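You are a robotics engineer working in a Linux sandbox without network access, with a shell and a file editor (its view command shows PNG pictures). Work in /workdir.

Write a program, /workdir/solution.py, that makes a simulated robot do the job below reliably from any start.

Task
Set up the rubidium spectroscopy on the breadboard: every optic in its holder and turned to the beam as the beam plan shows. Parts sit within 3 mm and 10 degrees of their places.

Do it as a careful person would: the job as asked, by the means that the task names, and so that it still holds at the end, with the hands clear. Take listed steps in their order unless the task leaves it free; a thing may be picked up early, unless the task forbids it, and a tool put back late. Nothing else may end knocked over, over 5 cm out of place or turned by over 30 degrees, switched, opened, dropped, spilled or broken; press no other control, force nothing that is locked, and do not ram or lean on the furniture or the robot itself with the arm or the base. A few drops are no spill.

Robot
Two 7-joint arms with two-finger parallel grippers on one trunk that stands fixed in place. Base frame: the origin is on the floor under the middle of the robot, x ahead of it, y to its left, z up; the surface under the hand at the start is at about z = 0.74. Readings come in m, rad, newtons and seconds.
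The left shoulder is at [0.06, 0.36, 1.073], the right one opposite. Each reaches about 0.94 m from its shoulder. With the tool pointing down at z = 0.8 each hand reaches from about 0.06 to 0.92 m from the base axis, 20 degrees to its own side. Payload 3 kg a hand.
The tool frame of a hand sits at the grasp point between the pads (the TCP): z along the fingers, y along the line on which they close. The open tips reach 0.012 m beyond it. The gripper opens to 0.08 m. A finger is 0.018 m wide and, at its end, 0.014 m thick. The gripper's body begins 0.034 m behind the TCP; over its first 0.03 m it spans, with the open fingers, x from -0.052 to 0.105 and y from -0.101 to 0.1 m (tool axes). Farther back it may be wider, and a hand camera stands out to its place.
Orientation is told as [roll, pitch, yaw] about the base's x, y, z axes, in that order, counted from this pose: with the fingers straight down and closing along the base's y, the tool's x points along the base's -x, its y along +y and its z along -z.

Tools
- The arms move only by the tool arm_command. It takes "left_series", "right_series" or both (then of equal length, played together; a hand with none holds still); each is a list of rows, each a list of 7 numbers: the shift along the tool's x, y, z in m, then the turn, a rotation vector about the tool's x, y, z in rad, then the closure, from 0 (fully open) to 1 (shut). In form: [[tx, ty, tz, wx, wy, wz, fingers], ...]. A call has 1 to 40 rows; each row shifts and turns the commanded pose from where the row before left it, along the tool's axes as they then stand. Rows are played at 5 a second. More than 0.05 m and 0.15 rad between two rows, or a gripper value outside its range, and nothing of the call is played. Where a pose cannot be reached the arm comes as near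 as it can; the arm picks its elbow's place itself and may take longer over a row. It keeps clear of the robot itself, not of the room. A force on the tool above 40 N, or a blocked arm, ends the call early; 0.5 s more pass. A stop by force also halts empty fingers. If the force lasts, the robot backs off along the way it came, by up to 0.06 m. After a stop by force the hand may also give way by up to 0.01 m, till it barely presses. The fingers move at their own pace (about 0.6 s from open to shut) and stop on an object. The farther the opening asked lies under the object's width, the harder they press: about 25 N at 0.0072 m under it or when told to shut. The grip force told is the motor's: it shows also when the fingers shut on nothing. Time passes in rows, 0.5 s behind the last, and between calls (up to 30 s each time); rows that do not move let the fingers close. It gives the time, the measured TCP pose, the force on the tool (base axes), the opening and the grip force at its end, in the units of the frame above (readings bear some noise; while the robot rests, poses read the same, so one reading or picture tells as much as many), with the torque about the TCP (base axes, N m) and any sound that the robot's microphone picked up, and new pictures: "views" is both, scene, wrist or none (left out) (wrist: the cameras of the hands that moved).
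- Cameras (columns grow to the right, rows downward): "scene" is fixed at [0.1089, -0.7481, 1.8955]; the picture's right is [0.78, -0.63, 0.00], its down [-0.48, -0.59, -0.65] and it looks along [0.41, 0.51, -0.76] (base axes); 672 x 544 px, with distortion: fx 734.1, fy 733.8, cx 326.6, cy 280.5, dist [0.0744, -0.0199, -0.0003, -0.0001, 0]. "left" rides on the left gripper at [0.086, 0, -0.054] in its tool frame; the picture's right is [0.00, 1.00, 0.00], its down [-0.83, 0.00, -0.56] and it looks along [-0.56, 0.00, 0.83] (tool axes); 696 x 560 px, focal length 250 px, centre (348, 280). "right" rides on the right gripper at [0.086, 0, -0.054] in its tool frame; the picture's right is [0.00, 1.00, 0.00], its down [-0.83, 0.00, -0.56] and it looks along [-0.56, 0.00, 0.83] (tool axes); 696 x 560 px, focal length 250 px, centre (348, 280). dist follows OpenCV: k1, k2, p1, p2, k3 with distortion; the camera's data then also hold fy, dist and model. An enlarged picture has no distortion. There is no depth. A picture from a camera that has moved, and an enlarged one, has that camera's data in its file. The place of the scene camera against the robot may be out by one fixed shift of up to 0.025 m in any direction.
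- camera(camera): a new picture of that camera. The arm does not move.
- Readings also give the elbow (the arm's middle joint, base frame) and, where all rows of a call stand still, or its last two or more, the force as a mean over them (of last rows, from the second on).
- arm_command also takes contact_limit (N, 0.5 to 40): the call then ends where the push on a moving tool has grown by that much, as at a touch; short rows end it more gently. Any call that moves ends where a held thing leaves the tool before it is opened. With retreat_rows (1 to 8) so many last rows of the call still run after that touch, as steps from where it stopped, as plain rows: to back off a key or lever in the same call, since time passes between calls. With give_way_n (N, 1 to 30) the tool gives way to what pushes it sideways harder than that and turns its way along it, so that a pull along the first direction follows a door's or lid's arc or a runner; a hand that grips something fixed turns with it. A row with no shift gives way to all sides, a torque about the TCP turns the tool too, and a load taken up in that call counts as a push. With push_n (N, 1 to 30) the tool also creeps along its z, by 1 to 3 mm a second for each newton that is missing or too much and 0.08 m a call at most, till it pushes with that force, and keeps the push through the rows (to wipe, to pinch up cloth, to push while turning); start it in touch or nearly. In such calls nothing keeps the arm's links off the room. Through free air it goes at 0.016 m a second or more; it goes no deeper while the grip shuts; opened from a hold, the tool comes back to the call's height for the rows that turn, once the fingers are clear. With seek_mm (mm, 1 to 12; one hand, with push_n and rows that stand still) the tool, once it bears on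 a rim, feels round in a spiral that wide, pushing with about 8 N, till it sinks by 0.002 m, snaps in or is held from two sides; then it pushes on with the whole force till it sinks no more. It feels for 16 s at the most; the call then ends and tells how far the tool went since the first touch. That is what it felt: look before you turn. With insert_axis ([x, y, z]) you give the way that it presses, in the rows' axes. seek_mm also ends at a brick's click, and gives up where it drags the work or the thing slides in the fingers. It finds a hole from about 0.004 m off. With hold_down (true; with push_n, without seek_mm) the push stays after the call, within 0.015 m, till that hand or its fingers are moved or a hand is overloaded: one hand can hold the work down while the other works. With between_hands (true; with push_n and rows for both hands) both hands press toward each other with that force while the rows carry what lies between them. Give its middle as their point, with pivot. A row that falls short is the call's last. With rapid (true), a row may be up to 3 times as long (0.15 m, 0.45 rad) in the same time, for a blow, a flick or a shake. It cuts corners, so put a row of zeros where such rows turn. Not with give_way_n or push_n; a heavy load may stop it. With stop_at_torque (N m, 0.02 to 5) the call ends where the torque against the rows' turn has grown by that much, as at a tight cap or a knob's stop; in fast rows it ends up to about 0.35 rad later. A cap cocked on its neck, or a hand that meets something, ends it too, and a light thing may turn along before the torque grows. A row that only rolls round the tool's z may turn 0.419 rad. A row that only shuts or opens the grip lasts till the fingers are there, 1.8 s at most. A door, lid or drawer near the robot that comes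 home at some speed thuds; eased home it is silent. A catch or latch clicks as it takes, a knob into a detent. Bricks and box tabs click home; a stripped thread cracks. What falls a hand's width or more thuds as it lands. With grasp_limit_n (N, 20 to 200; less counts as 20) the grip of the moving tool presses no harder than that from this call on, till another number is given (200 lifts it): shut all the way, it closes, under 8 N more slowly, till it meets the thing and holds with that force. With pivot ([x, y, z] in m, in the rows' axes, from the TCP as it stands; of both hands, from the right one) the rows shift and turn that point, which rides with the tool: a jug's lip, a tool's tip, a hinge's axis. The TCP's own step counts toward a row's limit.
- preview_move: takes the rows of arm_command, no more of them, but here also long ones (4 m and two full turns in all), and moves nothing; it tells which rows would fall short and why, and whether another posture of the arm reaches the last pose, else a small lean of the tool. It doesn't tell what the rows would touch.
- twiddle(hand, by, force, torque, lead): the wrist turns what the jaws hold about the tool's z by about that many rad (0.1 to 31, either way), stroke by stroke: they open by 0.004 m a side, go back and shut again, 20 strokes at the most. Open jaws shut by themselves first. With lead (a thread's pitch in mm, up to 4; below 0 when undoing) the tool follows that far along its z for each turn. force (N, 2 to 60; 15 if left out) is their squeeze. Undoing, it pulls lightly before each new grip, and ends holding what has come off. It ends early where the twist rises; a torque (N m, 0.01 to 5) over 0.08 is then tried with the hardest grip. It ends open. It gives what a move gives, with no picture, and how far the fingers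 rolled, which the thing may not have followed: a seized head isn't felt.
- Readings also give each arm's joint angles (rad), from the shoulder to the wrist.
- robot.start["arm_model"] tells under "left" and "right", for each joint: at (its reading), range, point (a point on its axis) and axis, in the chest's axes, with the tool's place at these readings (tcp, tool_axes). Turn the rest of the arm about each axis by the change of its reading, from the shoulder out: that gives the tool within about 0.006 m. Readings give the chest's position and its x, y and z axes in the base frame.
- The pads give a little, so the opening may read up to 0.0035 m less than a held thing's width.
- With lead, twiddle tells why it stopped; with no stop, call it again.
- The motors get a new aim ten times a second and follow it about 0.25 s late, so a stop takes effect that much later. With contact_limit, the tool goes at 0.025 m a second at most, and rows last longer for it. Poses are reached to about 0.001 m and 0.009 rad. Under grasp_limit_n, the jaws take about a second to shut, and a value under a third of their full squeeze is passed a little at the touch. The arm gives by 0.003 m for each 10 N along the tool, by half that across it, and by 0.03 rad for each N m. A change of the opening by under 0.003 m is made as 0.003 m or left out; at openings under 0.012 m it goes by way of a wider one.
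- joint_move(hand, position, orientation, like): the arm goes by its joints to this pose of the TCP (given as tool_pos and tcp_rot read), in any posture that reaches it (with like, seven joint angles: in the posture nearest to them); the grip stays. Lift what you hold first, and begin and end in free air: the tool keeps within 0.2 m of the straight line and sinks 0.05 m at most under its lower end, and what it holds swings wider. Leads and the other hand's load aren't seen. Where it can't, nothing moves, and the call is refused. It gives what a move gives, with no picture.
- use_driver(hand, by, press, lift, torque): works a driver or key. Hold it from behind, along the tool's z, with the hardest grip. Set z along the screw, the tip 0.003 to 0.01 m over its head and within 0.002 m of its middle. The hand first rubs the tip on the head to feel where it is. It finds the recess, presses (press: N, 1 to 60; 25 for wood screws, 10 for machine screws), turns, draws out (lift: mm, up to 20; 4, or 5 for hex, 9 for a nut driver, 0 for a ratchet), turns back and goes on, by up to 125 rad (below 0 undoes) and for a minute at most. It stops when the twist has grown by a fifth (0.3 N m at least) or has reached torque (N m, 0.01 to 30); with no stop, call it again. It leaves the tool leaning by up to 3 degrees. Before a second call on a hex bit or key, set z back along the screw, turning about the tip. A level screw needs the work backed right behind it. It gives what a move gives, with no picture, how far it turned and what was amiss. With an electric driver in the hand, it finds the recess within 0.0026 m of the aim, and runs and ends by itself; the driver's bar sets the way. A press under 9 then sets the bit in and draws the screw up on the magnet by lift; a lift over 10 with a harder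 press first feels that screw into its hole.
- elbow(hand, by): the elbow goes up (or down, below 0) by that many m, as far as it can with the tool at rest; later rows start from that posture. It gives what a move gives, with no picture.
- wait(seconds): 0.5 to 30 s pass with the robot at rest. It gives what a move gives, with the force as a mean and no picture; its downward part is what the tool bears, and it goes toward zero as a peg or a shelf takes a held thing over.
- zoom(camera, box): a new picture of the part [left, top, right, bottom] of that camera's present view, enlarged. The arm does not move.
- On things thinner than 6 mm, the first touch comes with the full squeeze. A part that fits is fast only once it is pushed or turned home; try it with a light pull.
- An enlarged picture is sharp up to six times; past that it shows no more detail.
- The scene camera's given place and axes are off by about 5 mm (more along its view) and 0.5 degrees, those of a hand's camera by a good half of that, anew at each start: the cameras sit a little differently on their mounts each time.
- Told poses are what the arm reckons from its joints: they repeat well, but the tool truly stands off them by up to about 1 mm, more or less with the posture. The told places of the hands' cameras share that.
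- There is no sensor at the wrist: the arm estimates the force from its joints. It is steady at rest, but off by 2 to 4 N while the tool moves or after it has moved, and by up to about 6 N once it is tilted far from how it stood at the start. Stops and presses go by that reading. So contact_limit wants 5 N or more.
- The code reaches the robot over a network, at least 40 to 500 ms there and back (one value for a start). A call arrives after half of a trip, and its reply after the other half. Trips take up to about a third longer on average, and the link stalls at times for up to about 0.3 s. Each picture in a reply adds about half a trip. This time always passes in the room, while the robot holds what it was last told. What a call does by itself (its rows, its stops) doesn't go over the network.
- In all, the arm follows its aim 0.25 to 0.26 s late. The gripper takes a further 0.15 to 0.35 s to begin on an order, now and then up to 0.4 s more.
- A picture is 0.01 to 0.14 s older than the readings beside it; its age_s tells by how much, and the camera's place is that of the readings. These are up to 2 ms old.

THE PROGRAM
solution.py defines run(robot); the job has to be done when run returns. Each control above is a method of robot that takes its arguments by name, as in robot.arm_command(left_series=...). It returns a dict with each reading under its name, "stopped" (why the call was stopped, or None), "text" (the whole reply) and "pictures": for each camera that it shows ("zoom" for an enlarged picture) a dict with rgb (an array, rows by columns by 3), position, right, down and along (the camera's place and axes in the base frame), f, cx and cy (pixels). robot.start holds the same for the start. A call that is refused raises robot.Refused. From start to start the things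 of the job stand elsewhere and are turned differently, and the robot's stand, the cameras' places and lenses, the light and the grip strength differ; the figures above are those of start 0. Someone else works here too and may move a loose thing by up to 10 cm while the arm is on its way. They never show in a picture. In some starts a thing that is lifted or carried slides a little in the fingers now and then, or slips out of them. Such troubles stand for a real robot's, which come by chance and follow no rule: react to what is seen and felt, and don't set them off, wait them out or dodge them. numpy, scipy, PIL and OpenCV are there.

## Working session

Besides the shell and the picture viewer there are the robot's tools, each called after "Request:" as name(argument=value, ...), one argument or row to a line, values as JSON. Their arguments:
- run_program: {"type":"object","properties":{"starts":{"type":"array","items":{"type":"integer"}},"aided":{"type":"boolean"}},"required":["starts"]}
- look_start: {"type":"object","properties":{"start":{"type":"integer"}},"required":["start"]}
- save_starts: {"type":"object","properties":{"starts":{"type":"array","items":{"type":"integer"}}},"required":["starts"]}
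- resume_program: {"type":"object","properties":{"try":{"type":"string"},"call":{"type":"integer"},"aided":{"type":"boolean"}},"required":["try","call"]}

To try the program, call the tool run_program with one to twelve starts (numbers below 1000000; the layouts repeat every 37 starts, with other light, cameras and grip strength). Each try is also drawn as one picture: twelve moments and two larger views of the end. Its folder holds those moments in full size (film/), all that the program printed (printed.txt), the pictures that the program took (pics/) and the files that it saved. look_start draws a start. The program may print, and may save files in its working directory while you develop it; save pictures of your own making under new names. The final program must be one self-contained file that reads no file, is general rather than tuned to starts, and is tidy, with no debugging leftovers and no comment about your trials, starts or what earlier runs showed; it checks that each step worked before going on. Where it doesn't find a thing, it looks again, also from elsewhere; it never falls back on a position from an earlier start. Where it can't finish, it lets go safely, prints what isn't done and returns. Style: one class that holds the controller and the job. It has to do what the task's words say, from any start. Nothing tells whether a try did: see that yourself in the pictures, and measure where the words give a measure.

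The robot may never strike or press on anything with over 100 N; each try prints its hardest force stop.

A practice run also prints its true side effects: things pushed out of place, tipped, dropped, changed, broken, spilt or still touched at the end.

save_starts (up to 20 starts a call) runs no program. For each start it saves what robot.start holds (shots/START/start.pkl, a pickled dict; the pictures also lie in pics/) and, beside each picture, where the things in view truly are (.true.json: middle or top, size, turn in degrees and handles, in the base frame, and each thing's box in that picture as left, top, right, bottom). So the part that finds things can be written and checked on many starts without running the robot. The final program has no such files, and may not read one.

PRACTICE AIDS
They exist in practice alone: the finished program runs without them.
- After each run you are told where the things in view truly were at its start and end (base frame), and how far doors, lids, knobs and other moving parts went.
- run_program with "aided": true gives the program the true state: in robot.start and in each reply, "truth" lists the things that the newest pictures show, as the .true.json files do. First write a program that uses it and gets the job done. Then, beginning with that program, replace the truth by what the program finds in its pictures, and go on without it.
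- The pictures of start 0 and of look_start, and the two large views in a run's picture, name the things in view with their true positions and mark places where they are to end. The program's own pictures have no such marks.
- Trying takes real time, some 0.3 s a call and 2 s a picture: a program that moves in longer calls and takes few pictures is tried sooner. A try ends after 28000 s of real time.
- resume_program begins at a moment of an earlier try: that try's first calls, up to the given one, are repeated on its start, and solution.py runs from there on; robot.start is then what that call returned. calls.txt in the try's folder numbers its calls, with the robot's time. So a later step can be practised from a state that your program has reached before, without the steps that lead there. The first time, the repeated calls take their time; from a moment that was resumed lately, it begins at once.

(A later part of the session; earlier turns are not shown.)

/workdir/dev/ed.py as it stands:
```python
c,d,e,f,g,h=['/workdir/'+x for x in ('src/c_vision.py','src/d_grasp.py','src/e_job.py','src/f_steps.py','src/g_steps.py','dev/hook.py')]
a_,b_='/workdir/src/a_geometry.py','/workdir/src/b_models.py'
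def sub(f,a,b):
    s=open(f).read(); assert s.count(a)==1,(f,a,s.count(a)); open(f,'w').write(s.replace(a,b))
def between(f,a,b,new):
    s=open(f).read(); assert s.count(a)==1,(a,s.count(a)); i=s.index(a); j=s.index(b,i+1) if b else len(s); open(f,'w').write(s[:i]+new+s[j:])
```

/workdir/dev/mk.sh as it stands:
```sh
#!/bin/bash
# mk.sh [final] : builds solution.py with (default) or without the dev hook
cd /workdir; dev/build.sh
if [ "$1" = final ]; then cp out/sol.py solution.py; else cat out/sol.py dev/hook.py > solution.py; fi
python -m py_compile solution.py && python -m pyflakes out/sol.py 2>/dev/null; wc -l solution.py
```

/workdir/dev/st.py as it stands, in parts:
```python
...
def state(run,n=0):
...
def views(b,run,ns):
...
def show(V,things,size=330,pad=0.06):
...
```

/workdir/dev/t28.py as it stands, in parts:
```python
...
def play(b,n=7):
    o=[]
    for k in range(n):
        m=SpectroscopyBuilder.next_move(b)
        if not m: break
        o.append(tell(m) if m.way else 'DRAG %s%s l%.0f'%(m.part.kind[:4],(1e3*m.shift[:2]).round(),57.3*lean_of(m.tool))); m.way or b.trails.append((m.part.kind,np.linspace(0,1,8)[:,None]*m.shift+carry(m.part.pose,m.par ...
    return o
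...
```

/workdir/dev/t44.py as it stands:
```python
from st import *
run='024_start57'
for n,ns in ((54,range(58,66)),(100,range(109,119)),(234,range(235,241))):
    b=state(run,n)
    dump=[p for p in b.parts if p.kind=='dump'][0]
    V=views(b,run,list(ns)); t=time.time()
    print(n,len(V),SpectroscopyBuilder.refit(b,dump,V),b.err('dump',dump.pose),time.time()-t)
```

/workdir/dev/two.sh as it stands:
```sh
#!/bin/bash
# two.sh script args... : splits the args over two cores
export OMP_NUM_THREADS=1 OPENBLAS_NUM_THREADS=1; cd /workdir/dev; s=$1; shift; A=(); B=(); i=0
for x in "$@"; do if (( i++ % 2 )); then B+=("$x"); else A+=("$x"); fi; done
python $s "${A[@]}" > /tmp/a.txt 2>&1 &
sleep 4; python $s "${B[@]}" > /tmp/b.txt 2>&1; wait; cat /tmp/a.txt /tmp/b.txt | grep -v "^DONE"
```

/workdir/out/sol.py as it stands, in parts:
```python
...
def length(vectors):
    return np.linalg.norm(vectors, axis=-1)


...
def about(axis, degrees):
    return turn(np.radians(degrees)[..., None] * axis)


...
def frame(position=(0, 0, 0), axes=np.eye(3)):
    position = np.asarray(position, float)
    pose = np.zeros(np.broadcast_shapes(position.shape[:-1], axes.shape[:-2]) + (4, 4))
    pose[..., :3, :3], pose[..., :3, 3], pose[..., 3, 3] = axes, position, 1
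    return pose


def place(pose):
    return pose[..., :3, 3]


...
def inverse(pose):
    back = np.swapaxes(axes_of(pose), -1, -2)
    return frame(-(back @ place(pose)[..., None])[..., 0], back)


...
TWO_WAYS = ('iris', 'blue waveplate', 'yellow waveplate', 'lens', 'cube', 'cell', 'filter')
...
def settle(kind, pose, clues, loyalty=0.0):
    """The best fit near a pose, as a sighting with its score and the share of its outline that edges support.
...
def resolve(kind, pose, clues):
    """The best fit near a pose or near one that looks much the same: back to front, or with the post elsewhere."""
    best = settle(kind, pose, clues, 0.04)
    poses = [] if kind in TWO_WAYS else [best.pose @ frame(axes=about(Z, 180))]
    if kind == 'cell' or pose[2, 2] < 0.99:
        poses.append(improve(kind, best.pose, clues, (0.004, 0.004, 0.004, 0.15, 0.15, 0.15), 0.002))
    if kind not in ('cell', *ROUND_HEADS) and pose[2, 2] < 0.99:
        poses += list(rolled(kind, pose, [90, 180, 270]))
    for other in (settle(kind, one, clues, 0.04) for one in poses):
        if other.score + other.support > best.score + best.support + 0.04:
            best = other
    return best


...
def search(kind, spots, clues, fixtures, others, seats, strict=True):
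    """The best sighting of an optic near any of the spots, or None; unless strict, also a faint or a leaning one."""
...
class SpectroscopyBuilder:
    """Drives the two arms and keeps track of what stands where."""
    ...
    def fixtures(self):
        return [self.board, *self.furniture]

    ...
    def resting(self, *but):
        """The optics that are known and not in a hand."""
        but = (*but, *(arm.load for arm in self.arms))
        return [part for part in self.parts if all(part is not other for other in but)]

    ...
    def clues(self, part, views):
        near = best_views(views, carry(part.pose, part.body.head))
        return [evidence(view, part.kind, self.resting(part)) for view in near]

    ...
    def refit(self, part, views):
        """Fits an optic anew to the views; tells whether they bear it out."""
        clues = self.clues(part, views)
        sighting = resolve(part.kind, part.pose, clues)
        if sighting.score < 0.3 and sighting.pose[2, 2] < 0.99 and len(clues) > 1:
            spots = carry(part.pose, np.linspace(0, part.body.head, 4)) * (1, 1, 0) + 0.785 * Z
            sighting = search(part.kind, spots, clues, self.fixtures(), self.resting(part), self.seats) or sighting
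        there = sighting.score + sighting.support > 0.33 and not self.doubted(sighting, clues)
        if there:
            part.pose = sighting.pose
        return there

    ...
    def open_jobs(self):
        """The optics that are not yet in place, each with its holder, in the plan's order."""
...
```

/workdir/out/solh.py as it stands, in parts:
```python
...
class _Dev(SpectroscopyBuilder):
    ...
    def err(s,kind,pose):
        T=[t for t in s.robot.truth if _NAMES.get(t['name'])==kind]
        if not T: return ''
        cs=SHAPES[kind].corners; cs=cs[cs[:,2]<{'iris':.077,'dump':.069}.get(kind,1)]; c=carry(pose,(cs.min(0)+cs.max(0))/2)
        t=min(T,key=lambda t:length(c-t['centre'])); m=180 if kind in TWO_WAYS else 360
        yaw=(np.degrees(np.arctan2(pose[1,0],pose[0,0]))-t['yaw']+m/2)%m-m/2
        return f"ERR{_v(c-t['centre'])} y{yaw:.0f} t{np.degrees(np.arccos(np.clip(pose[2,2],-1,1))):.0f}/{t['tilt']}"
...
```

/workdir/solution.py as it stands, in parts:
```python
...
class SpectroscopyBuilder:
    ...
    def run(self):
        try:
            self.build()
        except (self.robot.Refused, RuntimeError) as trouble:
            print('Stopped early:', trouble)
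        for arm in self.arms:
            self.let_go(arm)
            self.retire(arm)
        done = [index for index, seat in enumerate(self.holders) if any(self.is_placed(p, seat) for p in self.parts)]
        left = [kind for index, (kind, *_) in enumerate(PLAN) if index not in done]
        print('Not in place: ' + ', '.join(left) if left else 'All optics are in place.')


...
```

```bash
cd /workdir/dev; cat > t45.py <<'E'
from st import *
run='024_start57'
b=state(run,234)
dump=[p for p in b.parts if p.kind=='dump'][0]
V=views(b,run,list(range(235,241)))
print([v.n for v in V],[t for t in b.robot.truth if 'dump' in t['name']])
T=frame((0.619,0.0146,0.753),about(Z,-3))
cl=b.clues(dump,V)
g=settle('dump',T,cl); print('true',g.score,g.support,place(g.pose))
SpectroscopyBuilder.refit(b,dump,V)
g2=settle('dump',dump.pose,cl); print('found',g2.score,g2.support,place(g2.pose))
show(V,[(dump.body,g.pose),(dump.body,dump.pose)],size=450)
E
python t45.py
```

```text
[238, 240] [{'name': 'beam dump', 'centre': [0.619, 0.016, 0.787], 'size': [0.022, 0.028, 0.068], 'yaw': -3.0, 'tilt': 0, 'foot_top_z': [0.753, 0.821]}]
true 0.4212723598916468 0.608206412356599 [0.61923372 0.01431881 0.75285525]
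found 0.3309453485292489 0.3207949160227962 [0.61404566 0.01850025 0.75251079]
```

View /workdir/out/a.png

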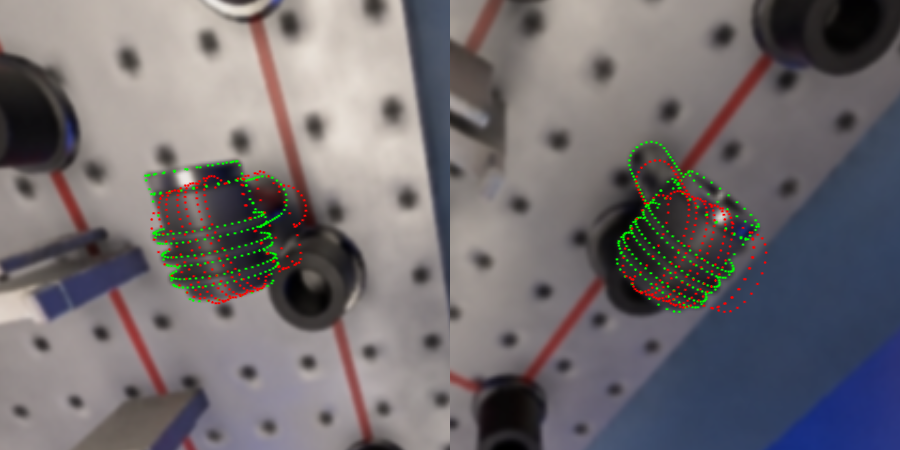

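```bash
cd /workdir/dev; cat > /tmp/p.py <<'E'
from ed import *
sub(c,"""    poses = [] if kind in TWO_WAYS else [best.pose @ frame(axes=about(Z, 180))]
""","""    turns = () if kind in TWO_WAYS else range(45, 360, 45) if kind == 'dump' else [180]
    poses = [best.pose @ frame(axes=about(Z, degrees)) for degrees in turns]
""")
sub(c,"one that looks much the same: back to front, or with the post elsewhere.","one that looks much the same: turned on its post, or with the post elsewhere.")
sub(e,"""            sighting = search(part.kind, spots, clues, self.fixtures(), self.resting(part), self.seats) or sighting
""","""            clearer = search(part.kind, spots, clues, self.fixtures(), self.resting(part), self.seats)
            sighting = resolve(part.kind, clearer.pose, clues) if clearer else sighting
""")
E
PYTHONPATH=.:$PYTHONPATH python /tmp/p.py; ./mk.sh; python t44.py; cat > t46.py <<'E'
# dump: refit from wrong turns, on the recorded close views
from st import *
import re,sys
for run in sys.argv[1:]:
    L=open(f'/workdir/runs/{run}/log.txt').read().split('\n')
    for i,l in enumerate(L):
        if 'MOVE dump' not in l: continue
        n=int(l[1:].split()[0]); M=[int(x[1:].split()[0]) for x in L[i+1:i+5] if '  meas' in x]
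        if not M: continue
        b=state(run,n); p=[p for p in b.parts if p.kind=='dump'][0]; P=p.pose; V=views(b,run,list(range(n+1,M[-1]+1))); o=[]; t=time.time()
        for d in (0,25,70,110,160,-90):
            p.pose=P@frame(axes=about(Z,d)); ok=SpectroscopyBuilder.refit(b,p,V); e=b.err('dump',p.pose); o.append(e.split(') ')[1].split()[0]+('' if ok else '!'))
        print(run,n,len(V),f'up{P[2,2]:.1f}',*o,f't{(time.time()-t)/6:.1f}',flush=True)
E
timeout 550 ./two.sh t46.py $(cd ../runs; ls -d 024_* 023_*)
```

```text
2194 solution.py
54 3 True ERR(0.1 0.7 -0.0) y1 t0/0 3.7283618450164795
100 4 True ERR(-0.3 0.7 0.1) y0 t0/0 3.6925179958343506
234 2 True ERR(-3.0 2.7 -0.4) y-81 t0/0 2.190969228744507
023_start49 125 2 up1.0 y-1 y13 y-12 y7 y166 y-1 t0.4
023_start51 355 2 up1.0 y-1 y14 y15 y4 y15 y-1 t0.3
023_start53 119 2 up1.0 y-1 y18 y-9 y8 y-10 y-1 t0.4
023_start55 167 2 up1.0 y1 y17 y-5 y-13 y-9 y1 t0.3
024_start57 234 2 up-1.0 y-81 y-81 y105 y-81 y-81 y-81 t1.8
024_start57 590 2 up0.1 y14 y17 y2 y90 y39 y15 t0.5
024_start57 626 3 up0.1 y1 y27 y-29 y5 y6 y1 t0.8
024_start57 721 3 up0.1 y46 y74 y-54 y79 y37 y38 t0.7
024_start57 767 2 up1.0 y0 y19 y-1 y-11 y-4 y0 t0.2
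024_start60 240 2 up1.0 y0 y21 y-7 y11 y-7 y0 t0.3
024_start76 145 2 up1.0 y0 y8 y18 y-0 y3 y0 t0.3
024_start83 122 2 up1.0 y0 y17 y-8 y11 y-9 y0 t0.3
023_start50 165 2 up1.0 y-0 y18 y-12 y9 y165 y-0 t0.5
023_start52 136 2 up1.0 y-0 y18 y-12 y8 y-11 y-1 t0.3
023_start54 328 2 up1.0 y-0 y10 y-1 y4 y-2 y-0 t0.2
023_start54 351 2 up1.0 y1 y20 y1 y-2 y1 y1 t0.3
023_start56 182 2 up1.0 y-0 y15 y-6 y-15 y-10 y0 t0.3
024_start58 170 2 up1.0 y1 y11 y-0 y3 y-5 y1 t0.3
024_start74 158 2 up1.0 y-0 y18 y-11 y-170 y-6 y-0 t0.3
024_start81 171 2 up1.0 y0 y15 y-8 y7 y-11 y0 t0.3
024_start84 122 2 up1.0 y0 y11 y10 y1 y11 y0 t0.3
```

```bash
cd /workdir/dev; cat > /tmp/p.py <<'E'
from ed import *
sub(c,"""    turns = () if kind in TWO_WAYS else range(45, 360, 45) if kind == 'dump' else [180]
    poses = [best.pose @ frame(axes=about(Z, degrees)) for degrees in turns]
""","""    poses = [] if kind in TWO_WAYS else [best.pose @ frame(axes=about(Z, 180))]
    if kind == 'dump':
        middle = 0.003 * Y
        poses = list(best.pose @ frame(middle, about(Z, np.arange(10, 360, 10))) @ frame(-middle))
""")
sub(c,"""    for other in (settle(kind, one, clues, 0.04) for one in poses):
        if other.score + other.support > best.score + best.support + 0.04:
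            best = other
    return best
""","""    other = max([best, *(settle(kind, one, clues, 0.04) for one in poses)], key=lambda fit: fit.score + fit.support)
    return other if other.score + other.support > best.score + best.support + 0.04 else best
""")
E
PYTHONPATH=.:$PYTHONPATH python /tmp/p.py; ./mk.sh; python t44.py; timeout 550 ./two.sh t46.py $(cd ../runs; ls -d 024_* 023_*)
```

```text
2194 solution.py
54 3 True ERR(0.1 0.7 -0.0) y1 t0/0 6.48496150970459
100 4 True ERR(-0.3 0.7 0.1) y0 t0/0 8.65625810623169
234 2 True ERR(0.4 0.4 -0.3) y1 t0/0 4.64736008644104
023_start49 125 2 up1.0 y-1 y-1 y-1 y-1 y-3 y-1 t1.3
023_start51 355 2 up1.0 y-1 y-1 y-1 y-1 y160 y-5 t1.0
023_start53 119 2 up1.0 y-1 y-0 y0 y7 y0 y-6 t1.0
023_start55 167 2 up1.0 y1 y1 y2 y5 y20 y-1 t1.1
024_start57 234 2 up-1.0 y1 y1 y105 y1 y1 y1 t4.2
024_start57 590 2 up0.1 y14 y3 y16 y15 y14 y13 t3.0
024_start57 626 3 up0.1 y1 y-6 y1 y80 y98 y10 t3.1
024_start57 721 3 up0.1 y46 y39 y46 y14 y38 y51 t3.3
024_start57 767 2 up1.0 y0 y0 y0 y1 y4 y0 t0.8
024_start60 240 2 up1.0 y0 y0 y0 y-2 y164 y3 t0.8
024_start76 145 2 up1.0 y0 y0 y3 y3 y10 y2 t0.8
024_start83 122 2 up1.0 y0 y0 y0 y0 y6 y0 t0.9
023_start50 165 2 up1.0 y-0 y-0 y-0 y-1 y-0 y0 t1.2
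023_start52 136 2 up1.0 y-0 y-1 y3 y6 y164 y2 t1.0
023_start54 328 2 up1.0 y-0 y-0 y-0 y-6 y-14 y-0 t1.0
023_start54 351 2 up1.0 y1 y1 y1 y1 y-1 y6 t1.3
023_start56 182 2 up1.0 y-0 y0 y0 y2 y179 y-1 t1.2
024_start58 170 2 up1.0 y1 y1 y1 y1 y12 y1 t1.2
024_start74 158 2 up1.0 y-0 y0 y0 y1 y2 y-0 t1.2
024_start81 171 2 up1.0 y0 y0 y0 y10 y-178 y3 t1.2
024_start84 122 2 up1.0 y0 y0 y0 y-2 y180 y0 t1.1
```

```bash
cd /workdir/dev; cat > t47.py <<'E'
from t28 import *
for a in sys.argv[1:]:
    t0=time.time(); run,n=a.split(':'); b=state(run,int(n))
    if run=='024_start57':
        [p for p in b.parts if p.kind=='dump'][0].pose=frame((0.619,0.0146,0.753),about(Z,-3))
    o=play(b,50); print(a,'STUCK '+str([p.kind for p,_ in b.open_jobs()]) if b.open_jobs() else 'ok',len(o),' '.join(o),f't{time.time()-t0:.0f}',flush=True)
E
timeout 570 ./two.sh t47.py 024_start57:30 024_start57:342 024_start60:99 023_start51:30 024_start74:30 024_start84:30
```

```text
024_start57:30 ok 26 cube>socket:l2.0(w34 l0/0) filt>socket:l1.1(w36 l15/15) dump>socket:l0.0 cell>floor:r2.1(w25 l0/0) mirr>floor:l7.4(w13 l24/26) mirr>socket:l3.6(w18 l31/60) DRAG coll[-25.  43.] l30 DRAG coll[-5. 19.] l30 DRAG coll[-14. -14.] l30 yell>socket:r0.4 coll>floor:r9.4(w34 l47/45) coll>socket:l3.4(w14 l30/60) coll>HOME:l0.3 iris>HOME:l0.0 mirr>HOME:l0.1 dump>HOME:l0.0 cube>HOME:l1.7(w34 l0/0) cell>HOME:r0.0 mirr>HOME:l0.1 blue>HOME:l0.2 yell>HOME:r0.0 filt>HOME:r0.1 mirr>HOME:r0.1 mirr>HOME:r0.1 lens>HOME:r0.0 phot>HOME:l0.0 t171
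024_start60:99 ok 17 coll>floor:r6.1(w34 l1/45) mirr>socket:r0.1 coll>socket:r3.0(w46 l45/45) coll>HOME:r0.0 iris>HOME:l0.1 mirr>HOME:l0.1 dump>HOME:r0.0 cube>HOME:l1.7(w34 l0/0) cell>HOME:r1.0(w25 l15/0) mirr>HOME:l0.1 blue>HOME:l0.1 yell>HOME:r0.0 filt>HOME:l0.7 mirr>HOME:r0.1 mirr>HOME:l0.1 lens>HOME:r0.1 phot>HOME:l0.1 t42
024_start74:30 ok 17 cell>floor:r0.9(w25 l15/15) mirr>floor:r3.7(w38 l15/15) mirr>socket:r1.1(w38 l30/60) coll>HOME:r0.0 iris>HOME:l0.0 mirr>HOME:l0.8 dump>HOME:l0.0 cube>HOME:r1.7(w34 l0/0) cell>HOME:r0.0 mirr>HOME:l0.1 blue>HOME:l0.0 yell>HOME:r0.0 filt>HOME:r0.1 mirr>HOME:r0.1 mirr>HOME:l0.1 lens>HOME:r1.2(w12 l0/0) phot>HOME:r0.2 t21
024_start57:342 ok 17 mirr>socket:r0.1 mirr>socket:r0.1 filt>socket:r0.1 coll>socket:r3.3(w46 l30/60) coll>HOME:l0.5 iris>HOME:l0.0 dump>HOME:l0.0 cube>HOME:l1.7(w34 l0/0) cell>HOME:l0.0 mirr>HOME:l0.1 blue>HOME:l0.2 yell>HOME:r0.4 filt>HOME:r0.1 mirr>HOME:r0.1 mirr>HOME:r0.1 lens>HOME:r0.0 phot>HOME:l0.0 t35
023_start51:30 ok 18 cell>floor:r6.5(w70 l30/30) mirr>floor:r4.1(w38 l40/37) lens>socket:r0.0 mirr>socket:r3.4(w18 l31/60) coll>HOME:r1.4(w30 l15/15) iris>HOME:l0.1 mirr>HOME:l0.9(w38 l15/15) dump>HOME:r0.6 cube>HOME:l1.7(w34 l0/0) cell>HOME:r1.3(w25 l15/0) mirr>HOME:l1.9(w38 l0/0) blue>HOME:l2.0(w12 l0/0) yell>HOME:r0.0 filt>HOME:l1.2(w36 l0/0) mirr>HOME:r0.1 mirr>HOME:r0.1 lens>HOME:r0.0 phot>HOME:l0.0 t42
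024_start84:30 ok 16 cube>socket:l1.9(w34 l0/0) coll>HOME:r0.6 iris>HOME:l0.0 mirr>HOME:l0.1 dump>HOME:r0.1 cube>HOME:l1.7(w34 l0/0) blue>HOME:l0.0 yell>HOME:r0.0 filt>HOME:l0.2 mirr>HOME:l0.1 mirr>HOME:r0.1 cell>floor:r2.0(w69 l0/0) cell>HOME:r0.0 mirr>HOME:r0.1 lens>HOME:r0.0 phot>HOME:l1.4(w32 l15/15) t18
```

```bash
cd /workdir/dev; cat > t48.py <<'E'
# dump in its holder: refit on the release picture and on the final check
from st import *
import re,sys
for run in sys.argv[1:]:
    L=open(f'/workdir/runs/{run}/log.txt').read().split('\n'); num=lambda l:int(l[1:].split()[0])
    i=max(k for k,l in enumerate(L) if 'MOVE dump>HOME' in l); j=[k for k in range(i,len(L)) if '  put' in L[k]]
    if not j: continue
    n=num(L[j[0]]); b=state(run,n); p=[p for p in b.parts if p.kind=='dump'][0]; P=p.pose
    def rep(): o=inverse(P)@p.pose; return f'{length(place(o))*1e3:.1f}mm {np.degrees(np.arctan2(o[1,0],o[0,0])):.0f}deg'
    V=views(b,run,[n]); ok=V and SpectroscopyBuilder.refit(b,p,V); o=[ok,rep()]
    C=[num(l) for l in L if '  check' in l]
    if C:
        m=max(num(l) for l in L if '  put' in l and num(l)<C[-1]); b=state(run,m); p=[p for p in b.parts if p.kind=='dump'][0]; V=views(b,run,list(range(m+1,C[-1]+1)))
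        o+=[len(V),SpectroscopyBuilder.refit(b,p,V),rep()]
    print(run,*o,flush=True)
E
timeout 570 ./two.sh t48.py $(cd ../runs; ls -d 024_* 023_* 022_*)
```

```text
022_start38 True 0.5mm 1deg 9 True 0.5mm -1deg
022_start42 True 1.4mm -0deg 9 True 1.2mm 0deg
022_start45 True 0.4mm 0deg 9 True 0.6mm 0deg
022_start48 True 0.9mm 1deg 9 True 0.7mm -0deg
023_start49 True 0.4mm 0deg 9 True 0.8mm 1deg
023_start51 True 0.9mm 1deg 9 True 0.5mm -1deg
023_start53 True 0.6mm 1deg 9 True 0.4mm -0deg
023_start55 True 1.8mm 1deg 9 True 0.4mm 1deg
024_start57 True 0.6mm -0deg 9 True 0.4mm -0deg
024_start60 True 0.5mm -0deg 9 True 0.7mm 0deg
024_start76 True 0.9mm -0deg 9 True 0.6mm 0deg
024_start83 True 0.1mm -0deg 9 True 0.2mm 0deg
022_start40 True 0.3mm -1deg 9 True 0.4mm -1deg
022_start43 True 0.4mm 1deg 9 True 0.7mm 1deg
022_start47 True 0.5mm -0deg 9 True 0.4mm -0deg
022_start78 True 1.1mm 1deg 9 True 0.8mm -0deg
023_start50 True 1.0mm -1deg 9 True 0.4mm 1deg
023_start52 True 1.5mm 0deg 9 True 1.3mm -1deg
023_start54 True 0.6mm -1deg 9 True 0.5mm 1deg
023_start56 True 1.0mm -0deg 9 True 0.7mm 1deg
024_start58 True 1.0mm 0deg 9 True 0.5mm -0deg
024_start74 True 0.7mm -0deg 9 True 0.3mm -0deg
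024_start81 True 0.7mm 0deg 9 True 0.4mm -0deg
024_start84 True 1.9mm 1deg 9 True 0.9mm -1deg
```

```bash
cd /workdir/dev; cat > /tmp/p.py <<'E'
from ed import *
sub(g,"except (self.robot.Refused, RuntimeError) as trouble:","except Exception as trouble:")
E
PYTHONPATH=.:$PYTHONPATH python /tmp/p.py; ./mk.sh final; cd ..; cp solution.py out/v025_final.py; awk 'length>120{print FILENAME": "FNR}' solution.py; grep -n "open(\|pickle\|truth\|print(\|^import\|^from" solution.py; grep -n "#" solution.py | grep -v -- "-----"; python - <<'E'
import ast,re
src=open('/workdir/solution.py').read(); t=ast.parse(src)
names=[n.name for n in ast.walk(t) if isinstance(n,ast.FunctionDef)]
tops=[x.id for n in t.body if isinstance(n,ast.Assign) for tg in n.targets for x in ast.walk(tg) if isinstance(x,ast.Name)]
print('unused:',[n for n in names+tops if len(re.findall(r'\b'+n+r'\b',src))<2])
print('classes:',[n.name for n in t.body if isinstance(n,ast.ClassDef)])
E
```

```text
2073 solution.py
7:from functools import lru_cache, partial
8:from itertools import islice, product
9:from types import SimpleNamespace as Record
11:import cv2
12:import numpy as np
13:from scipy.ndimage import maximum_filter
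14:from scipy.optimize import least_squares, linear_sum_assignment
15:from scipy.spatial import ConvexHull
16:from scipy.spatial.transform import Rotation
2063:            print('Stopped early:', trouble)
2069:        print('Not in place: ' + ', '.join(left) if left else 'All optics are in place.')
192:# An optic's frame: origin under its post, z up, its front towards -y. The cell lies along x.
219:# The beam plan in the leaflet's order: optic, place on the board (x away from the robot, y left), turn in degrees.
241:# Flattens a card onto the lower part of its front face.
244:# Colours against the board's grey: log brightness, log red over green, log blue over green.
793:# The hand in the tool's frame, in millimetres; the fingers are shut.
810:# Grips: the middle and half size of the patch that the pads may touch, the closing axis, the width, the turns that
811:# the grip allows, and how little it is liked.
831:# Where the middle of the patch may lie in the tool's frame (x, z); the room beside each open finger, with its cost.
1046:# The limits of cost and the stages of goals with which a move is sought, in turn.
1051:# Survey stations of the left camera (x, y from the board's middle, yaw); the right camera takes their mirror image.
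unused: ['__init__']
classes: ['SpectroscopyBuilder']
```

Request:
run_program(
  starts=[24,25,26,27,28,29,30,31],
)

```text
start 24: the program ran to its end; ended at 1400 s after 696 calls; force stops 0; side effects: none; picture: runs/025_start24/film.png
truly, at the start (base frame, m): rubidium vapour cell middle [0.505, -0.123, 0.765], turned -70.0 degrees; blue waveplate middle [0.568, 0.197, 0.791], turned 133.0 degrees; mirror mount middle [0.539, 0.38, 0.789], turned 167.0 degrees; orange photodiode middle [0.358, 0.368, 0.785], turned -48.0 degrees; white iris middle [0.427, 0.495, 0.778], turned 55.0 degrees; mirror mount middle [0.604, 0.114, 0.791], turned -12.0 degrees; purple filter holder middle [0.463, 0.089, 0.79], turned 56.0 degrees; splitter cube middle [0.496, 0.184, 0.786], turned 77.0 degrees; green lens holder middle [0.513, 0.047, 0.759], turned -105.0 degrees; mirror mount middle [0.703, -0.255, 0.778], turned 12.0 degrees; red beam collimator middle [0.572, -0.122, 0.789], turned -86.0 degrees; yellow waveplate middle [0.408, -0.269, 0.789], turned 48.0 degrees; mirror mount middle [0.395, -0.351, 0.778], turned -60.0 degrees; beam dump middle [0.408, -0.168, 0.774], turned -78.0 degrees; post stand middle [0.521, -0.281, 0.755], turned -93.0 degrees; beam plan middle [0.882, 0.298, 0.873], turned -84.0 degrees
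truly, at the end (base frame, m): rubidium vapour cell middle [0.536, 0.051, 0.816], turned -90.0 degrees; blue waveplate middle [0.535, 0.185, 0.797], turned 0.0 degrees; mirror mount middle [0.53, 0.251, 0.797], turned 45.0 degrees; orange photodiode middle [0.457, -0.044, 0.804], turned 179.0 degrees; white iris middle [0.63, 0.175, 0.797], turned 0.0 degrees; mirror mount middle [0.636, 0.25, 0.797], turned -46.0 degrees; purple filter holder middle [0.535, -0.07, 0.796], turned 0.0 degrees; splitter cube middle [0.535, 0.125, 0.792], turned -90.0 degrees; green lens holder middle [0.457, 0.04, 0.797], turned 0.0 degrees; mirror mount middle [0.451, 0.13, 0.797], turned 45.0 degrees; red beam collimator middle [0.63, 0.065, 0.795], turned 177.0 degrees; yellow waveplate middle [0.535, -0.02, 0.797], turned 0.0 degrees; mirror mount middle [0.535, -0.133, 0.797], turned -180.0 degrees; beam dump middle [0.592, 0.125, 0.793], turned -90.0 degrees
All optics are in place.

start 25: the program ran to its end; ended at 778 s after 448 calls; force stops 0; side effects: none; picture: runs/025_start25/film.png
truly, at the start (base frame, m): rubidium vapour cell middle [0.63, -0.439, 0.753], turned 179.0 degrees; blue waveplate middle [0.541, 0.283, 0.791], turned -56.0 degrees; mirror mount middle [0.7, 0.156, 0.778], turned -105.0 degrees; orange photodiode middle [0.351, 0.207, 0.785], turned -178.0 degrees; white iris middle [0.491, 0.099, 0.791], turned -72.0 degrees; mirror mount middle [0.358, 0.273, 0.778], turned 158.0 degrees; purple filter holder middle [0.371, 0.133, 0.777], turned -18.0 degrees; splitter cube middle [0.448, 0.472, 0.773], turned -176.0 degrees; green lens holder middle [0.655, -0.179, 0.778], turned -106.0 degrees; mirror mount middle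 [0.375, -0.118, 0.778], turned -134.0 degrees; red beam collimator middle [0.356, -0.043, 0.776], turned -47.0 degrees; yellow waveplate middle [0.567, -0.116, 0.791], turned -165.0 degrees; mirror mount middle [0.64, 0.079, 0.791], turned 144.0 degrees; beam dump middle [0.702, -0.037, 0.774], turned 67.0 degrees; post stand middle [0.557, -0.258, 0.755], turned -91.0 degrees; post stand middle [0.525, 0.382, 0.755], turned -90.0 degrees
truly, at the end (base frame, m): rubidium vapour cell middle [0.535, 0.051, 0.816], turned 90.0 degrees; blue waveplate middle [0.535, 0.185, 0.797], turned 180.0 degrees; mirror mount middle [0.636, 0.25, 0.797], turned -46.0 degrees; orange photodiode middle [0.457, -0.045, 0.804], turned 180.0 degrees; white iris middle [0.63, 0.175, 0.797], turned 0.0 degrees; mirror mount middle [0.451, 0.13, 0.797], turned 45.0 degrees; purple filter holder middle [0.535, -0.07, 0.796], turned 0.0 degrees; splitter cube middle [0.535, 0.125, 0.792], turned 90.0 degrees; green lens holder middle [0.457, 0.04, 0.797], turned 180.0 degrees; mirror mount middle [0.535, -0.133, 0.797], turned -180.0 degrees; red beam collimator middle [0.63, 0.065, 0.795], turned -180.0 degrees; yellow waveplate middle [0.535, -0.02, 0.797], turned 1.0 degrees; mirror mount middle [0.53, 0.25, 0.797], turned 44.0 degrees; beam dump middle [0.592, 0.125, 0.793], turned -90.0 degrees; post stand middle [0.525, 0.382, 0.755], turned -90.0 degrees
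All optics are in place.

start 26: the program ran to its end; ended at 746 s after 417 calls; force stops 0; side effects: none; picture: runs/025_start26/film.png
truly, at the start (base frame, m): rubidium vapour cell middle [0.638, -0.51, 0.752], turned -15.0 degrees; blue waveplate middle [0.715, 0.224, 0.778], turned 110.0 degrees; mirror mount middle [0.698, 0.161, 0.778], turned -46.0 degrees; orange photodiode middle [0.398, 0.088, 0.785], turned -81.0 degrees; white iris middle [0.449, 0.169, 0.757], turned -34.0 degrees; mirror mount middle [0.617, 0.218, 0.789], turned 175.0 degrees; purple filter holder middle [0.506, 0.213, 0.788], turned -35.0 degrees; splitter cube middle [0.543, 0.321, 0.773], turned -100.0 degrees; green lens holder middle [0.369, -0.133, 0.778], turned 115.0 degrees; mirror mount middle [0.504, -0.538, 0.778], turned 96.0 degrees; red beam collimator middle [0.485, -0.262, 0.789], turned -106.0 degrees; yellow waveplate middle [0.569, -0.272, 0.791], turned 88.0 degrees; mirror mount middle [0.617, -0.355, 0.789], turned -133.0 degrees; beam dump middle [0.525, -0.2, 0.787], turned -63.0 degrees; post stand middle [0.502, -0.397, 0.755], turned -90.0 degrees; post stand middle [0.525, 0.232, 0.755], turned -90.0 degrees
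truly, at the end (base frame, m): rubidium vapour cell middle [0.536, -0.098, 0.816], turned 90.0 degrees; blue waveplate middle [0.535, 0.035, 0.797], turned 0.0 degrees; mirror mount middle [0.636, 0.101, 0.797], turned -45.0 degrees; orange photodiode middle [0.457, -0.194, 0.804], turned -180.0 degrees; white iris middle [0.63, 0.025, 0.797], turned -180.0 degrees; mirror mount middle [0.529, 0.101, 0.797], turned 46.0 degrees; purple filter holder middle [0.535, -0.22, 0.796], turned 1.0 degrees; splitter cube middle [0.535, -0.025, 0.792], turned -90.0 degrees; green lens holder middle [0.457, -0.11, 0.797], turned 0.0 degrees; mirror mount middle [0.535, -0.283, 0.797], turned 179.0 degrees; red beam collimator middle [0.63, -0.085, 0.795], turned -180.0 degrees; yellow waveplate middle [0.535, -0.17, 0.797], turned 180.0 degrees; mirror mount middle [0.451, -0.019, 0.797], turned 44.0 degrees; beam dump middle [0.592, -0.025, 0.793], turned -90.0 degrees; post stand middle [0.502, -0.397, 0.755], turned -90.0 degrees
All optics are in place.

start 27: the program ran to its end; ended at 1714 s after 872 calls; force stops 0; side effects: none; picture: runs/025_start27/film.png
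truly, at the start (base frame, m): rubidium vapour cell middle [0.564, -0.246, 0.765], turned 106.0 degrees; blue waveplate middle [0.575, 0.09, 0.791], turned -126.0 degrees; mirror mount middle [0.581, 0.355, 0.778], turned -106.0 degrees; orange photodiode middle [0.647, 0.011, 0.798], turned 175.0 degrees; white iris middle [0.774, 0.138, 0.778], turned 22.0 degrees; mirror mount middle [0.504, -0.007, 0.778], turned -132.0 degrees; purple filter holder middle [0.475, 0.289, 0.777], turned 4.0 degrees; splitter cube middle [0.665, 0.063, 0.786], turned 179.0 degrees; green lens holder middle [0.481, -0.25, 0.778], turned 135.0 degrees; mirror mount middle [0.669, -0.107, 0.791], turned -76.0 degrees; red beam collimator middle [0.71, -0.312, 0.789], turned 55.0 degrees; yellow waveplate middle [0.814, -0.381, 0.778], turned 121.0 degrees; mirror mount middle [0.763, -0.528, 0.778], turned -118.0 degrees; beam dump middle [0.712, -0.184, 0.787], turned 124.0 degrees; post stand middle [0.64, 0.246, 0.755], turned -90.0 degrees; post stand middle [0.654, -0.438, 0.755], turned -94.0 degrees
truly, at the end (base frame, m): rubidium vapour cell middle [0.635, -0.098, 0.816], turned -90.0 degrees; blue waveplate middle [0.635, 0.035, 0.797], turned -1.0 degrees; mirror mount middle [0.736, 0.101, 0.797], turned -45.0 degrees; orange photodiode middle [0.557, -0.194, 0.804], turned -180.0 degrees; white iris middle [0.73, 0.025, 0.797], turned -179.0 degrees; mirror mount middle [0.551, -0.019, 0.797], turned 45.0 degrees; purple filter holder middle [0.635, -0.22, 0.796], turned 1.0 degrees; splitter cube middle [0.635, -0.025, 0.792], turned 90.0 degrees; green lens holder middle [0.557, -0.11, 0.797], turned 180.0 degrees; mirror mount middle [0.629, 0.101, 0.797],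 turned 45.0 degrees; red beam collimator middle [0.73, -0.085, 0.795], turned -179.0 degrees; yellow waveplate middle [0.635, -0.17, 0.797], turned 0.0 degrees; mirror mount middle [0.635, -0.283, 0.797], turned -180.0 degrees; beam dump middle [0.692, -0.024, 0.793], turned -90.0 degrees
All optics are in place.

start 28: the program ran to its end; ended at 837 s after 464 calls; force stops 0; side effects: none; picture: runs/025_start28/film.png
truly, at the start (base frame, m): rubidium vapour cell middle [0.661, -0.14, 0.765], turned 137.0 degrees; blue waveplate middle [0.452, 0.175, 0.778], turned 53.0 degrees; mirror mount middle [0.542, 0.117, 0.791], turned 82.0 degrees; orange photodiode middle [0.408, 0.114, 0.785], turned -171.0 degrees; white iris middle [0.405, 0.361, 0.778], turned -105.0 degrees; mirror mount middle [0.551, 0.227, 0.791], turned 155.0 degrees; purple filter holder middle [0.7, 0.436, 0.777], turned -74.0 degrees; splitter cube middle [0.514, 0.382, 0.784], turned -60.0 degrees; green lens holder middle [0.558, -0.136, 0.791], turned 103.0 degrees; mirror mount middle [0.432, -0.198, 0.778], turned 132.0 degrees; red beam collimator middle [0.414, -0.268, 0.776], turned 27.0 degrees; yellow waveplate middle [0.702, -0.402, 0.778], turned -102.0 degrees; mirror mount middle [0.67, 0.028, 0.791], turned -99.0 degrees; beam dump middle [0.481, -0.371, 0.785], turned -141.0 degrees; post stand middle [0.575, 0.332, 0.755], turned -90.0 degrees; post stand middle [0.575, -0.312, 0.755], turned -90.0 degrees
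truly, at the end (base frame, m): rubidium vapour cell middle [0.585, 0.002, 0.816], turned 90.0 degrees; blue waveplate middle [0.585, 0.135, 0.797], turned 0.0 degrees; mirror mount middle [0.502, 0.081, 0.797], turned 44.0 degrees; orange photodiode middle [0.507, -0.095, 0.804], turned -179.0 degrees; white iris middle [0.68, 0.125, 0.797], turned 180.0 degrees; mirror mount middle [0.58, 0.201, 0.797], turned 45.0 degrees; purple filter holder middle [0.585, -0.12, 0.796], turned -1.0 degrees; splitter cube middle [0.585, 0.075, 0.792], turned -90.0 degrees; green lens holder middle [0.507, -0.01, 0.797], turned 0.0 degrees; mirror mount middle [0.585, -0.183, 0.797], turned 180.0 degrees; red beam collimator middle [0.68, 0.015, 0.795], turned 180.0 degrees; yellow waveplate middle [0.585, -0.07, 0.797], turned 0.0 degrees; mirror mount middle [0.686, 0.201, 0.797], turned -45.0 degrees; beam dump middle [0.642, 0.075, 0.793], turned -90.0 degrees
All optics are in place.

start 29: the program ran to its end; ended at 1901 s after 894 calls; force stops 0; side effects: none; picture: runs/025_start29/film.png
truly, at the start (base frame, m): rubidium vapour cell middle [0.384, -0.254, 0.752], turned -90.0 degrees; blue waveplate middle [0.43, 0.386, 0.789], turned -63.0 degrees; mirror mount middle [0.385, 0.51, 0.778], turned 63.0 degrees; orange photodiode middle [0.536, 0.398, 0.796], turned 84.0 degrees; white iris middle [0.556, 0.13, 0.791], turned -171.0 degrees; mirror mount middle [0.618, 0.324, 0.789], turned 8.0 degrees; purple filter holder middle [0.68, 0.111, 0.777], turned 123.0 degrees; splitter cube middle [0.711, 0.295, 0.773], turned -146.0 degrees; green lens holder middle [0.513, -0.065, 0.791], turned 154.0 degrees; mirror mount middle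 [0.576, -0.319, 0.789], turned -2.0 degrees; red beam collimator middle [0.674, -0.335, 0.776], turned 57.0 degrees; yellow waveplate middle [0.7, -0.053, 0.778], turned 49.0 degrees; mirror mount middle [0.491, 0.034, 0.791], turned -143.0 degrees; beam dump middle [0.683, -0.225, 0.785], turned -155.0 degrees; post stand middle [0.56, -0.274, 0.755], turned -72.0 degrees; post stand middle [0.517, 0.373, 0.755], turned -99.0 degrees
truly, at the end (base frame, m): rubidium vapour cell middle [0.536, 0.052, 0.816], turned -90.0 degrees; blue waveplate middle [0.535, 0.185, 0.797], turned 0.0 degrees; mirror mount middle [0.53, 0.251, 0.797], turned 45.0 degrees; orange photodiode middle [0.457, -0.045, 0.804], turned -180.0 degrees; white iris middle [0.63, 0.175, 0.797], turned 180.0 degrees; mirror mount middle [0.636, 0.251, 0.797], turned -45.0 degrees; purple filter holder middle [0.535, -0.07, 0.796], turned 0.0 degrees; splitter cube middle [0.535, 0.125, 0.792], turned -90.0 degrees; green lens holder middle [0.457, 0.04, 0.797], turned -180.0 degrees; mirror mount middle [0.535, -0.133, 0.797], turned -180.0 degrees; red beam collimator middle [0.63, 0.065, 0.795], turned 180.0 degrees; yellow waveplate middle [0.535, -0.02, 0.797], turned -179.0 degrees; mirror mount middle [0.452, 0.131, 0.797], turned 45.0 degrees; beam dump middle [0.592, 0.125, 0.793], turned -90.0 degrees; post stand middle [0.517, 0.373, 0.755], turned -99.0 degrees
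All optics are in place.

start 30: the program ran to its end; ended at 1173 s after 631 calls; force stops 0; side effects: none; picture: runs/025_start30/film.png
truly, at the start (base frame, m): rubidium vapour cell middle [0.721, -0.304, 0.759], turned 155.0 degrees; blue waveplate middle [0.541, 0.477, 0.778], turned 91.0 degrees; mirror mount middle [0.509, 0.412, 0.789], turned 79.0 degrees; orange photodiode middle [0.656, 0.381, 0.796], turned -150.0 degrees; white iris middle [0.435, 0.03, 0.778], turned 2.0 degrees; mirror mount middle [0.489, 0.235, 0.778], turned -121.0 degrees; purple filter holder middle [0.593, 0.5, 0.777], turned 117.0 degrees; splitter cube middle [0.734, 0.363, 0.784], turned 162.0 degrees; green lens holder middle [0.618, -0.389, 0.778], turned -109.0 degrees; mirror mount middle [0.643, 0.009, 0.791], turned 71.0 degrees; red beam collimator middle [0.616, 0.134, 0.768], turned 173.0 degrees; yellow waveplate middle [0.658, -0.045, 0.791], turned 173.0 degrees; mirror mount middle [0.554, -0.044, 0.791], turned -168.0 degrees; beam dump middle [0.481, -0.061, 0.787], turned -7.0 degrees; post stand middle [0.555, -0.239, 0.755], turned -90.0 degrees; post stand middle [0.619, 0.393, 0.755], turned -93.0 degrees
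truly, at the end (base frame, m): rubidium vapour cell middle [0.584, 0.052, 0.816], turned 90.0 degrees; blue waveplate middle [0.585, 0.185, 0.797], turned 0.0 degrees; mirror mount middle [0.579, 0.251, 0.797], turned 45.0 degrees; orange photodiode middle [0.507, -0.045, 0.804], turned 180.0 degrees; white iris middle [0.68, 0.175, 0.797], turned 0.0 degrees; mirror mount middle [0.585, -0.133, 0.797], turned 179.0 degrees; purple filter holder middle [0.585, -0.07, 0.796], turned -179.0 degrees; splitter cube middle [0.585, 0.125, 0.792], turned 90.0 degrees; green lens holder middle [0.507, 0.04, 0.797], turned 180.0 degrees; mirror mount middle [0.686, 0.251, 0.797], turned -45.0 degrees; red beam collimator middle [0.68, 0.065, 0.795], turned -180.0 degrees; yellow waveplate middle [0.585, -0.02, 0.797], turned 180.0 degrees; mirror mount middle [0.502, 0.131, 0.797], turned 45.0 degrees; beam dump middle [0.642, 0.125, 0.793], turned -90.0 degrees
All optics are in place.

start 31: the program ran to its end; ended at 898 s after 460 calls; force stops 0; side effects: none; picture: runs/025_start31/film.png
truly, at the start (base frame, m): rubidium vapour cell middle [0.421, -0.198, 0.765], turned 69.0 degrees; blue waveplate middle [0.385, 0.101, 0.778], turned 102.0 degrees; mirror mount middle [0.48, 0.15, 0.778], turned 26.0 degrees; orange photodiode middle [0.459, 0.361, 0.785], turned -25.0 degrees; white iris middle [0.361, -0.083, 0.778], turned 165.0 degrees; mirror mount middle [0.703, 0.327, 0.778], turned -80.0 degrees; purple filter holder middle [0.595, 0.198, 0.777], turned 148.0 degrees; splitter cube middle [0.694, -0.042, 0.773], turned 78.0 degrees; green lens holder middle [0.534, -0.415, 0.789], turned -130.0 degrees; mirror mount middle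 [0.727, -0.226, 0.751], turned -104.0 degrees; red beam collimator middle [0.375, -0.279, 0.776], turned -98.0 degrees; yellow waveplate middle [0.353, -0.352, 0.778], turned -15.0 degrees; mirror mount middle [0.532, -0.241, 0.791], turned 41.0 degrees; beam dump middle [0.613, -0.158, 0.787], turned 52.0 degrees; post stand middle [0.514, 0.279, 0.755], turned -90.0 degrees; post stand middle [0.555, -0.422, 0.755], turned -105.0 degrees
truly, at the end (base frame, m): rubidium vapour cell middle [0.535, -0.097, 0.816], turned 90.0 degrees; blue waveplate middle [0.535, 0.035, 0.797], turned 0.0 degrees; mirror mount middle [0.451, -0.019, 0.797], turned 45.0 degrees; orange photodiode middle [0.457, -0.195, 0.804], turned 180.0 degrees; white iris middle [0.63, 0.025, 0.797], turned -179.0 degrees; mirror mount middle [0.635, 0.101, 0.797], turned -45.0 degrees; purple filter holder middle [0.535, -0.22, 0.796], turned -1.0 degrees; splitter cube middle [0.535, -0.025, 0.792], turned 90.0 degrees; green lens holder middle [0.457, -0.11, 0.797], turned -1.0 degrees; mirror mount middle [0.535, -0.283, 0.797], turned 180.0 degrees; red beam collimator middle [0.63, -0.085, 0.795], turned -180.0 degrees; yellow waveplate middle [0.535, -0.17, 0.797], turned 0.0 degrees; mirror mount middle [0.529, 0.101, 0.797], turned 45.0 degrees; beam dump middle [0.592, -0.024, 0.793], turned -90.0 degrees; post stand middle [0.555, -0.422, 0.755], turned -105.0 degrees
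All optics are in place.
```

```bash
cd /workdir; ls runs/025_start24 | head -20; ls runs/025_start24/pics | head -5; head -c 900 runs/025_start24/calls.txt; echo; for s in 24 25 26 27 28 29 30 31; do echo "== $s: $(grep -c 'left the tool' runs/025_start$s/calls.txt) slips, $(grep -ci 'thud' runs/025_start$s/calls.txt) thuds"; done
```

```text
calls.txt
film
film.png
pics
printed.txt
solution.py
000_left.json
000_left.png
000_right.json
000_right.png
000_scene.json
1 4.0 s arm_command
2 6.4 s arm_command
3 6.6 s camera
4 8.7 s arm_command
5 8.8 s camera
6 10.5 s arm_command
7 10.7 s camera
8 13.6 s arm_command
9 13.7 s camera
10 16.6 s arm_command
11 16.7 s camera
12 19.6 s arm_command
13 19.7 s camera
14 21.9 s arm_command
15 21.9 s camera
16 24.9 s arm_command
17 26.7 s arm_command
18 26.8 s camera
19 28.9 s arm_command
20 29.1 s camera
21 31.5 s arm_command
22 31.6 s camera
23 35.4 s arm_command
24 35.5 s camera
25 38.4 s arm_command
26 38.5 s camera
27 41.4 s arm_command
28 41.5 s camera
29 43.6 s arm_command
30 43.8 s camera
31 76.8 s arm_command
32 80.3 s arm_command
33 80.4 s camera
34 81.0 s preview_move
35 82.2 s arm_command
36 83.5 s arm_command
37 85.0 s arm_command
38 85.1 s camera
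39 88.0 s arm_command
40 90.0 s arm_command
41 92.3 s arm_command
42 94.8 s arm_command
43 94.9 s camera
44 96.8 s arm_command
45 97.0 s zoom
46 98.7 s arm_c
== 24: 0 slips, 0 thuds
== 25: 0 slips, 0 thuds
== 26: 0 slips, 0 thuds
== 27: 0 slips, 0 thuds
== 28: 0 slips, 0 thuds
== 29: 0 slips, 0 thuds
== 30: 0 slips, 0 thuds
== 31: 0 slips, 0 thuds
```

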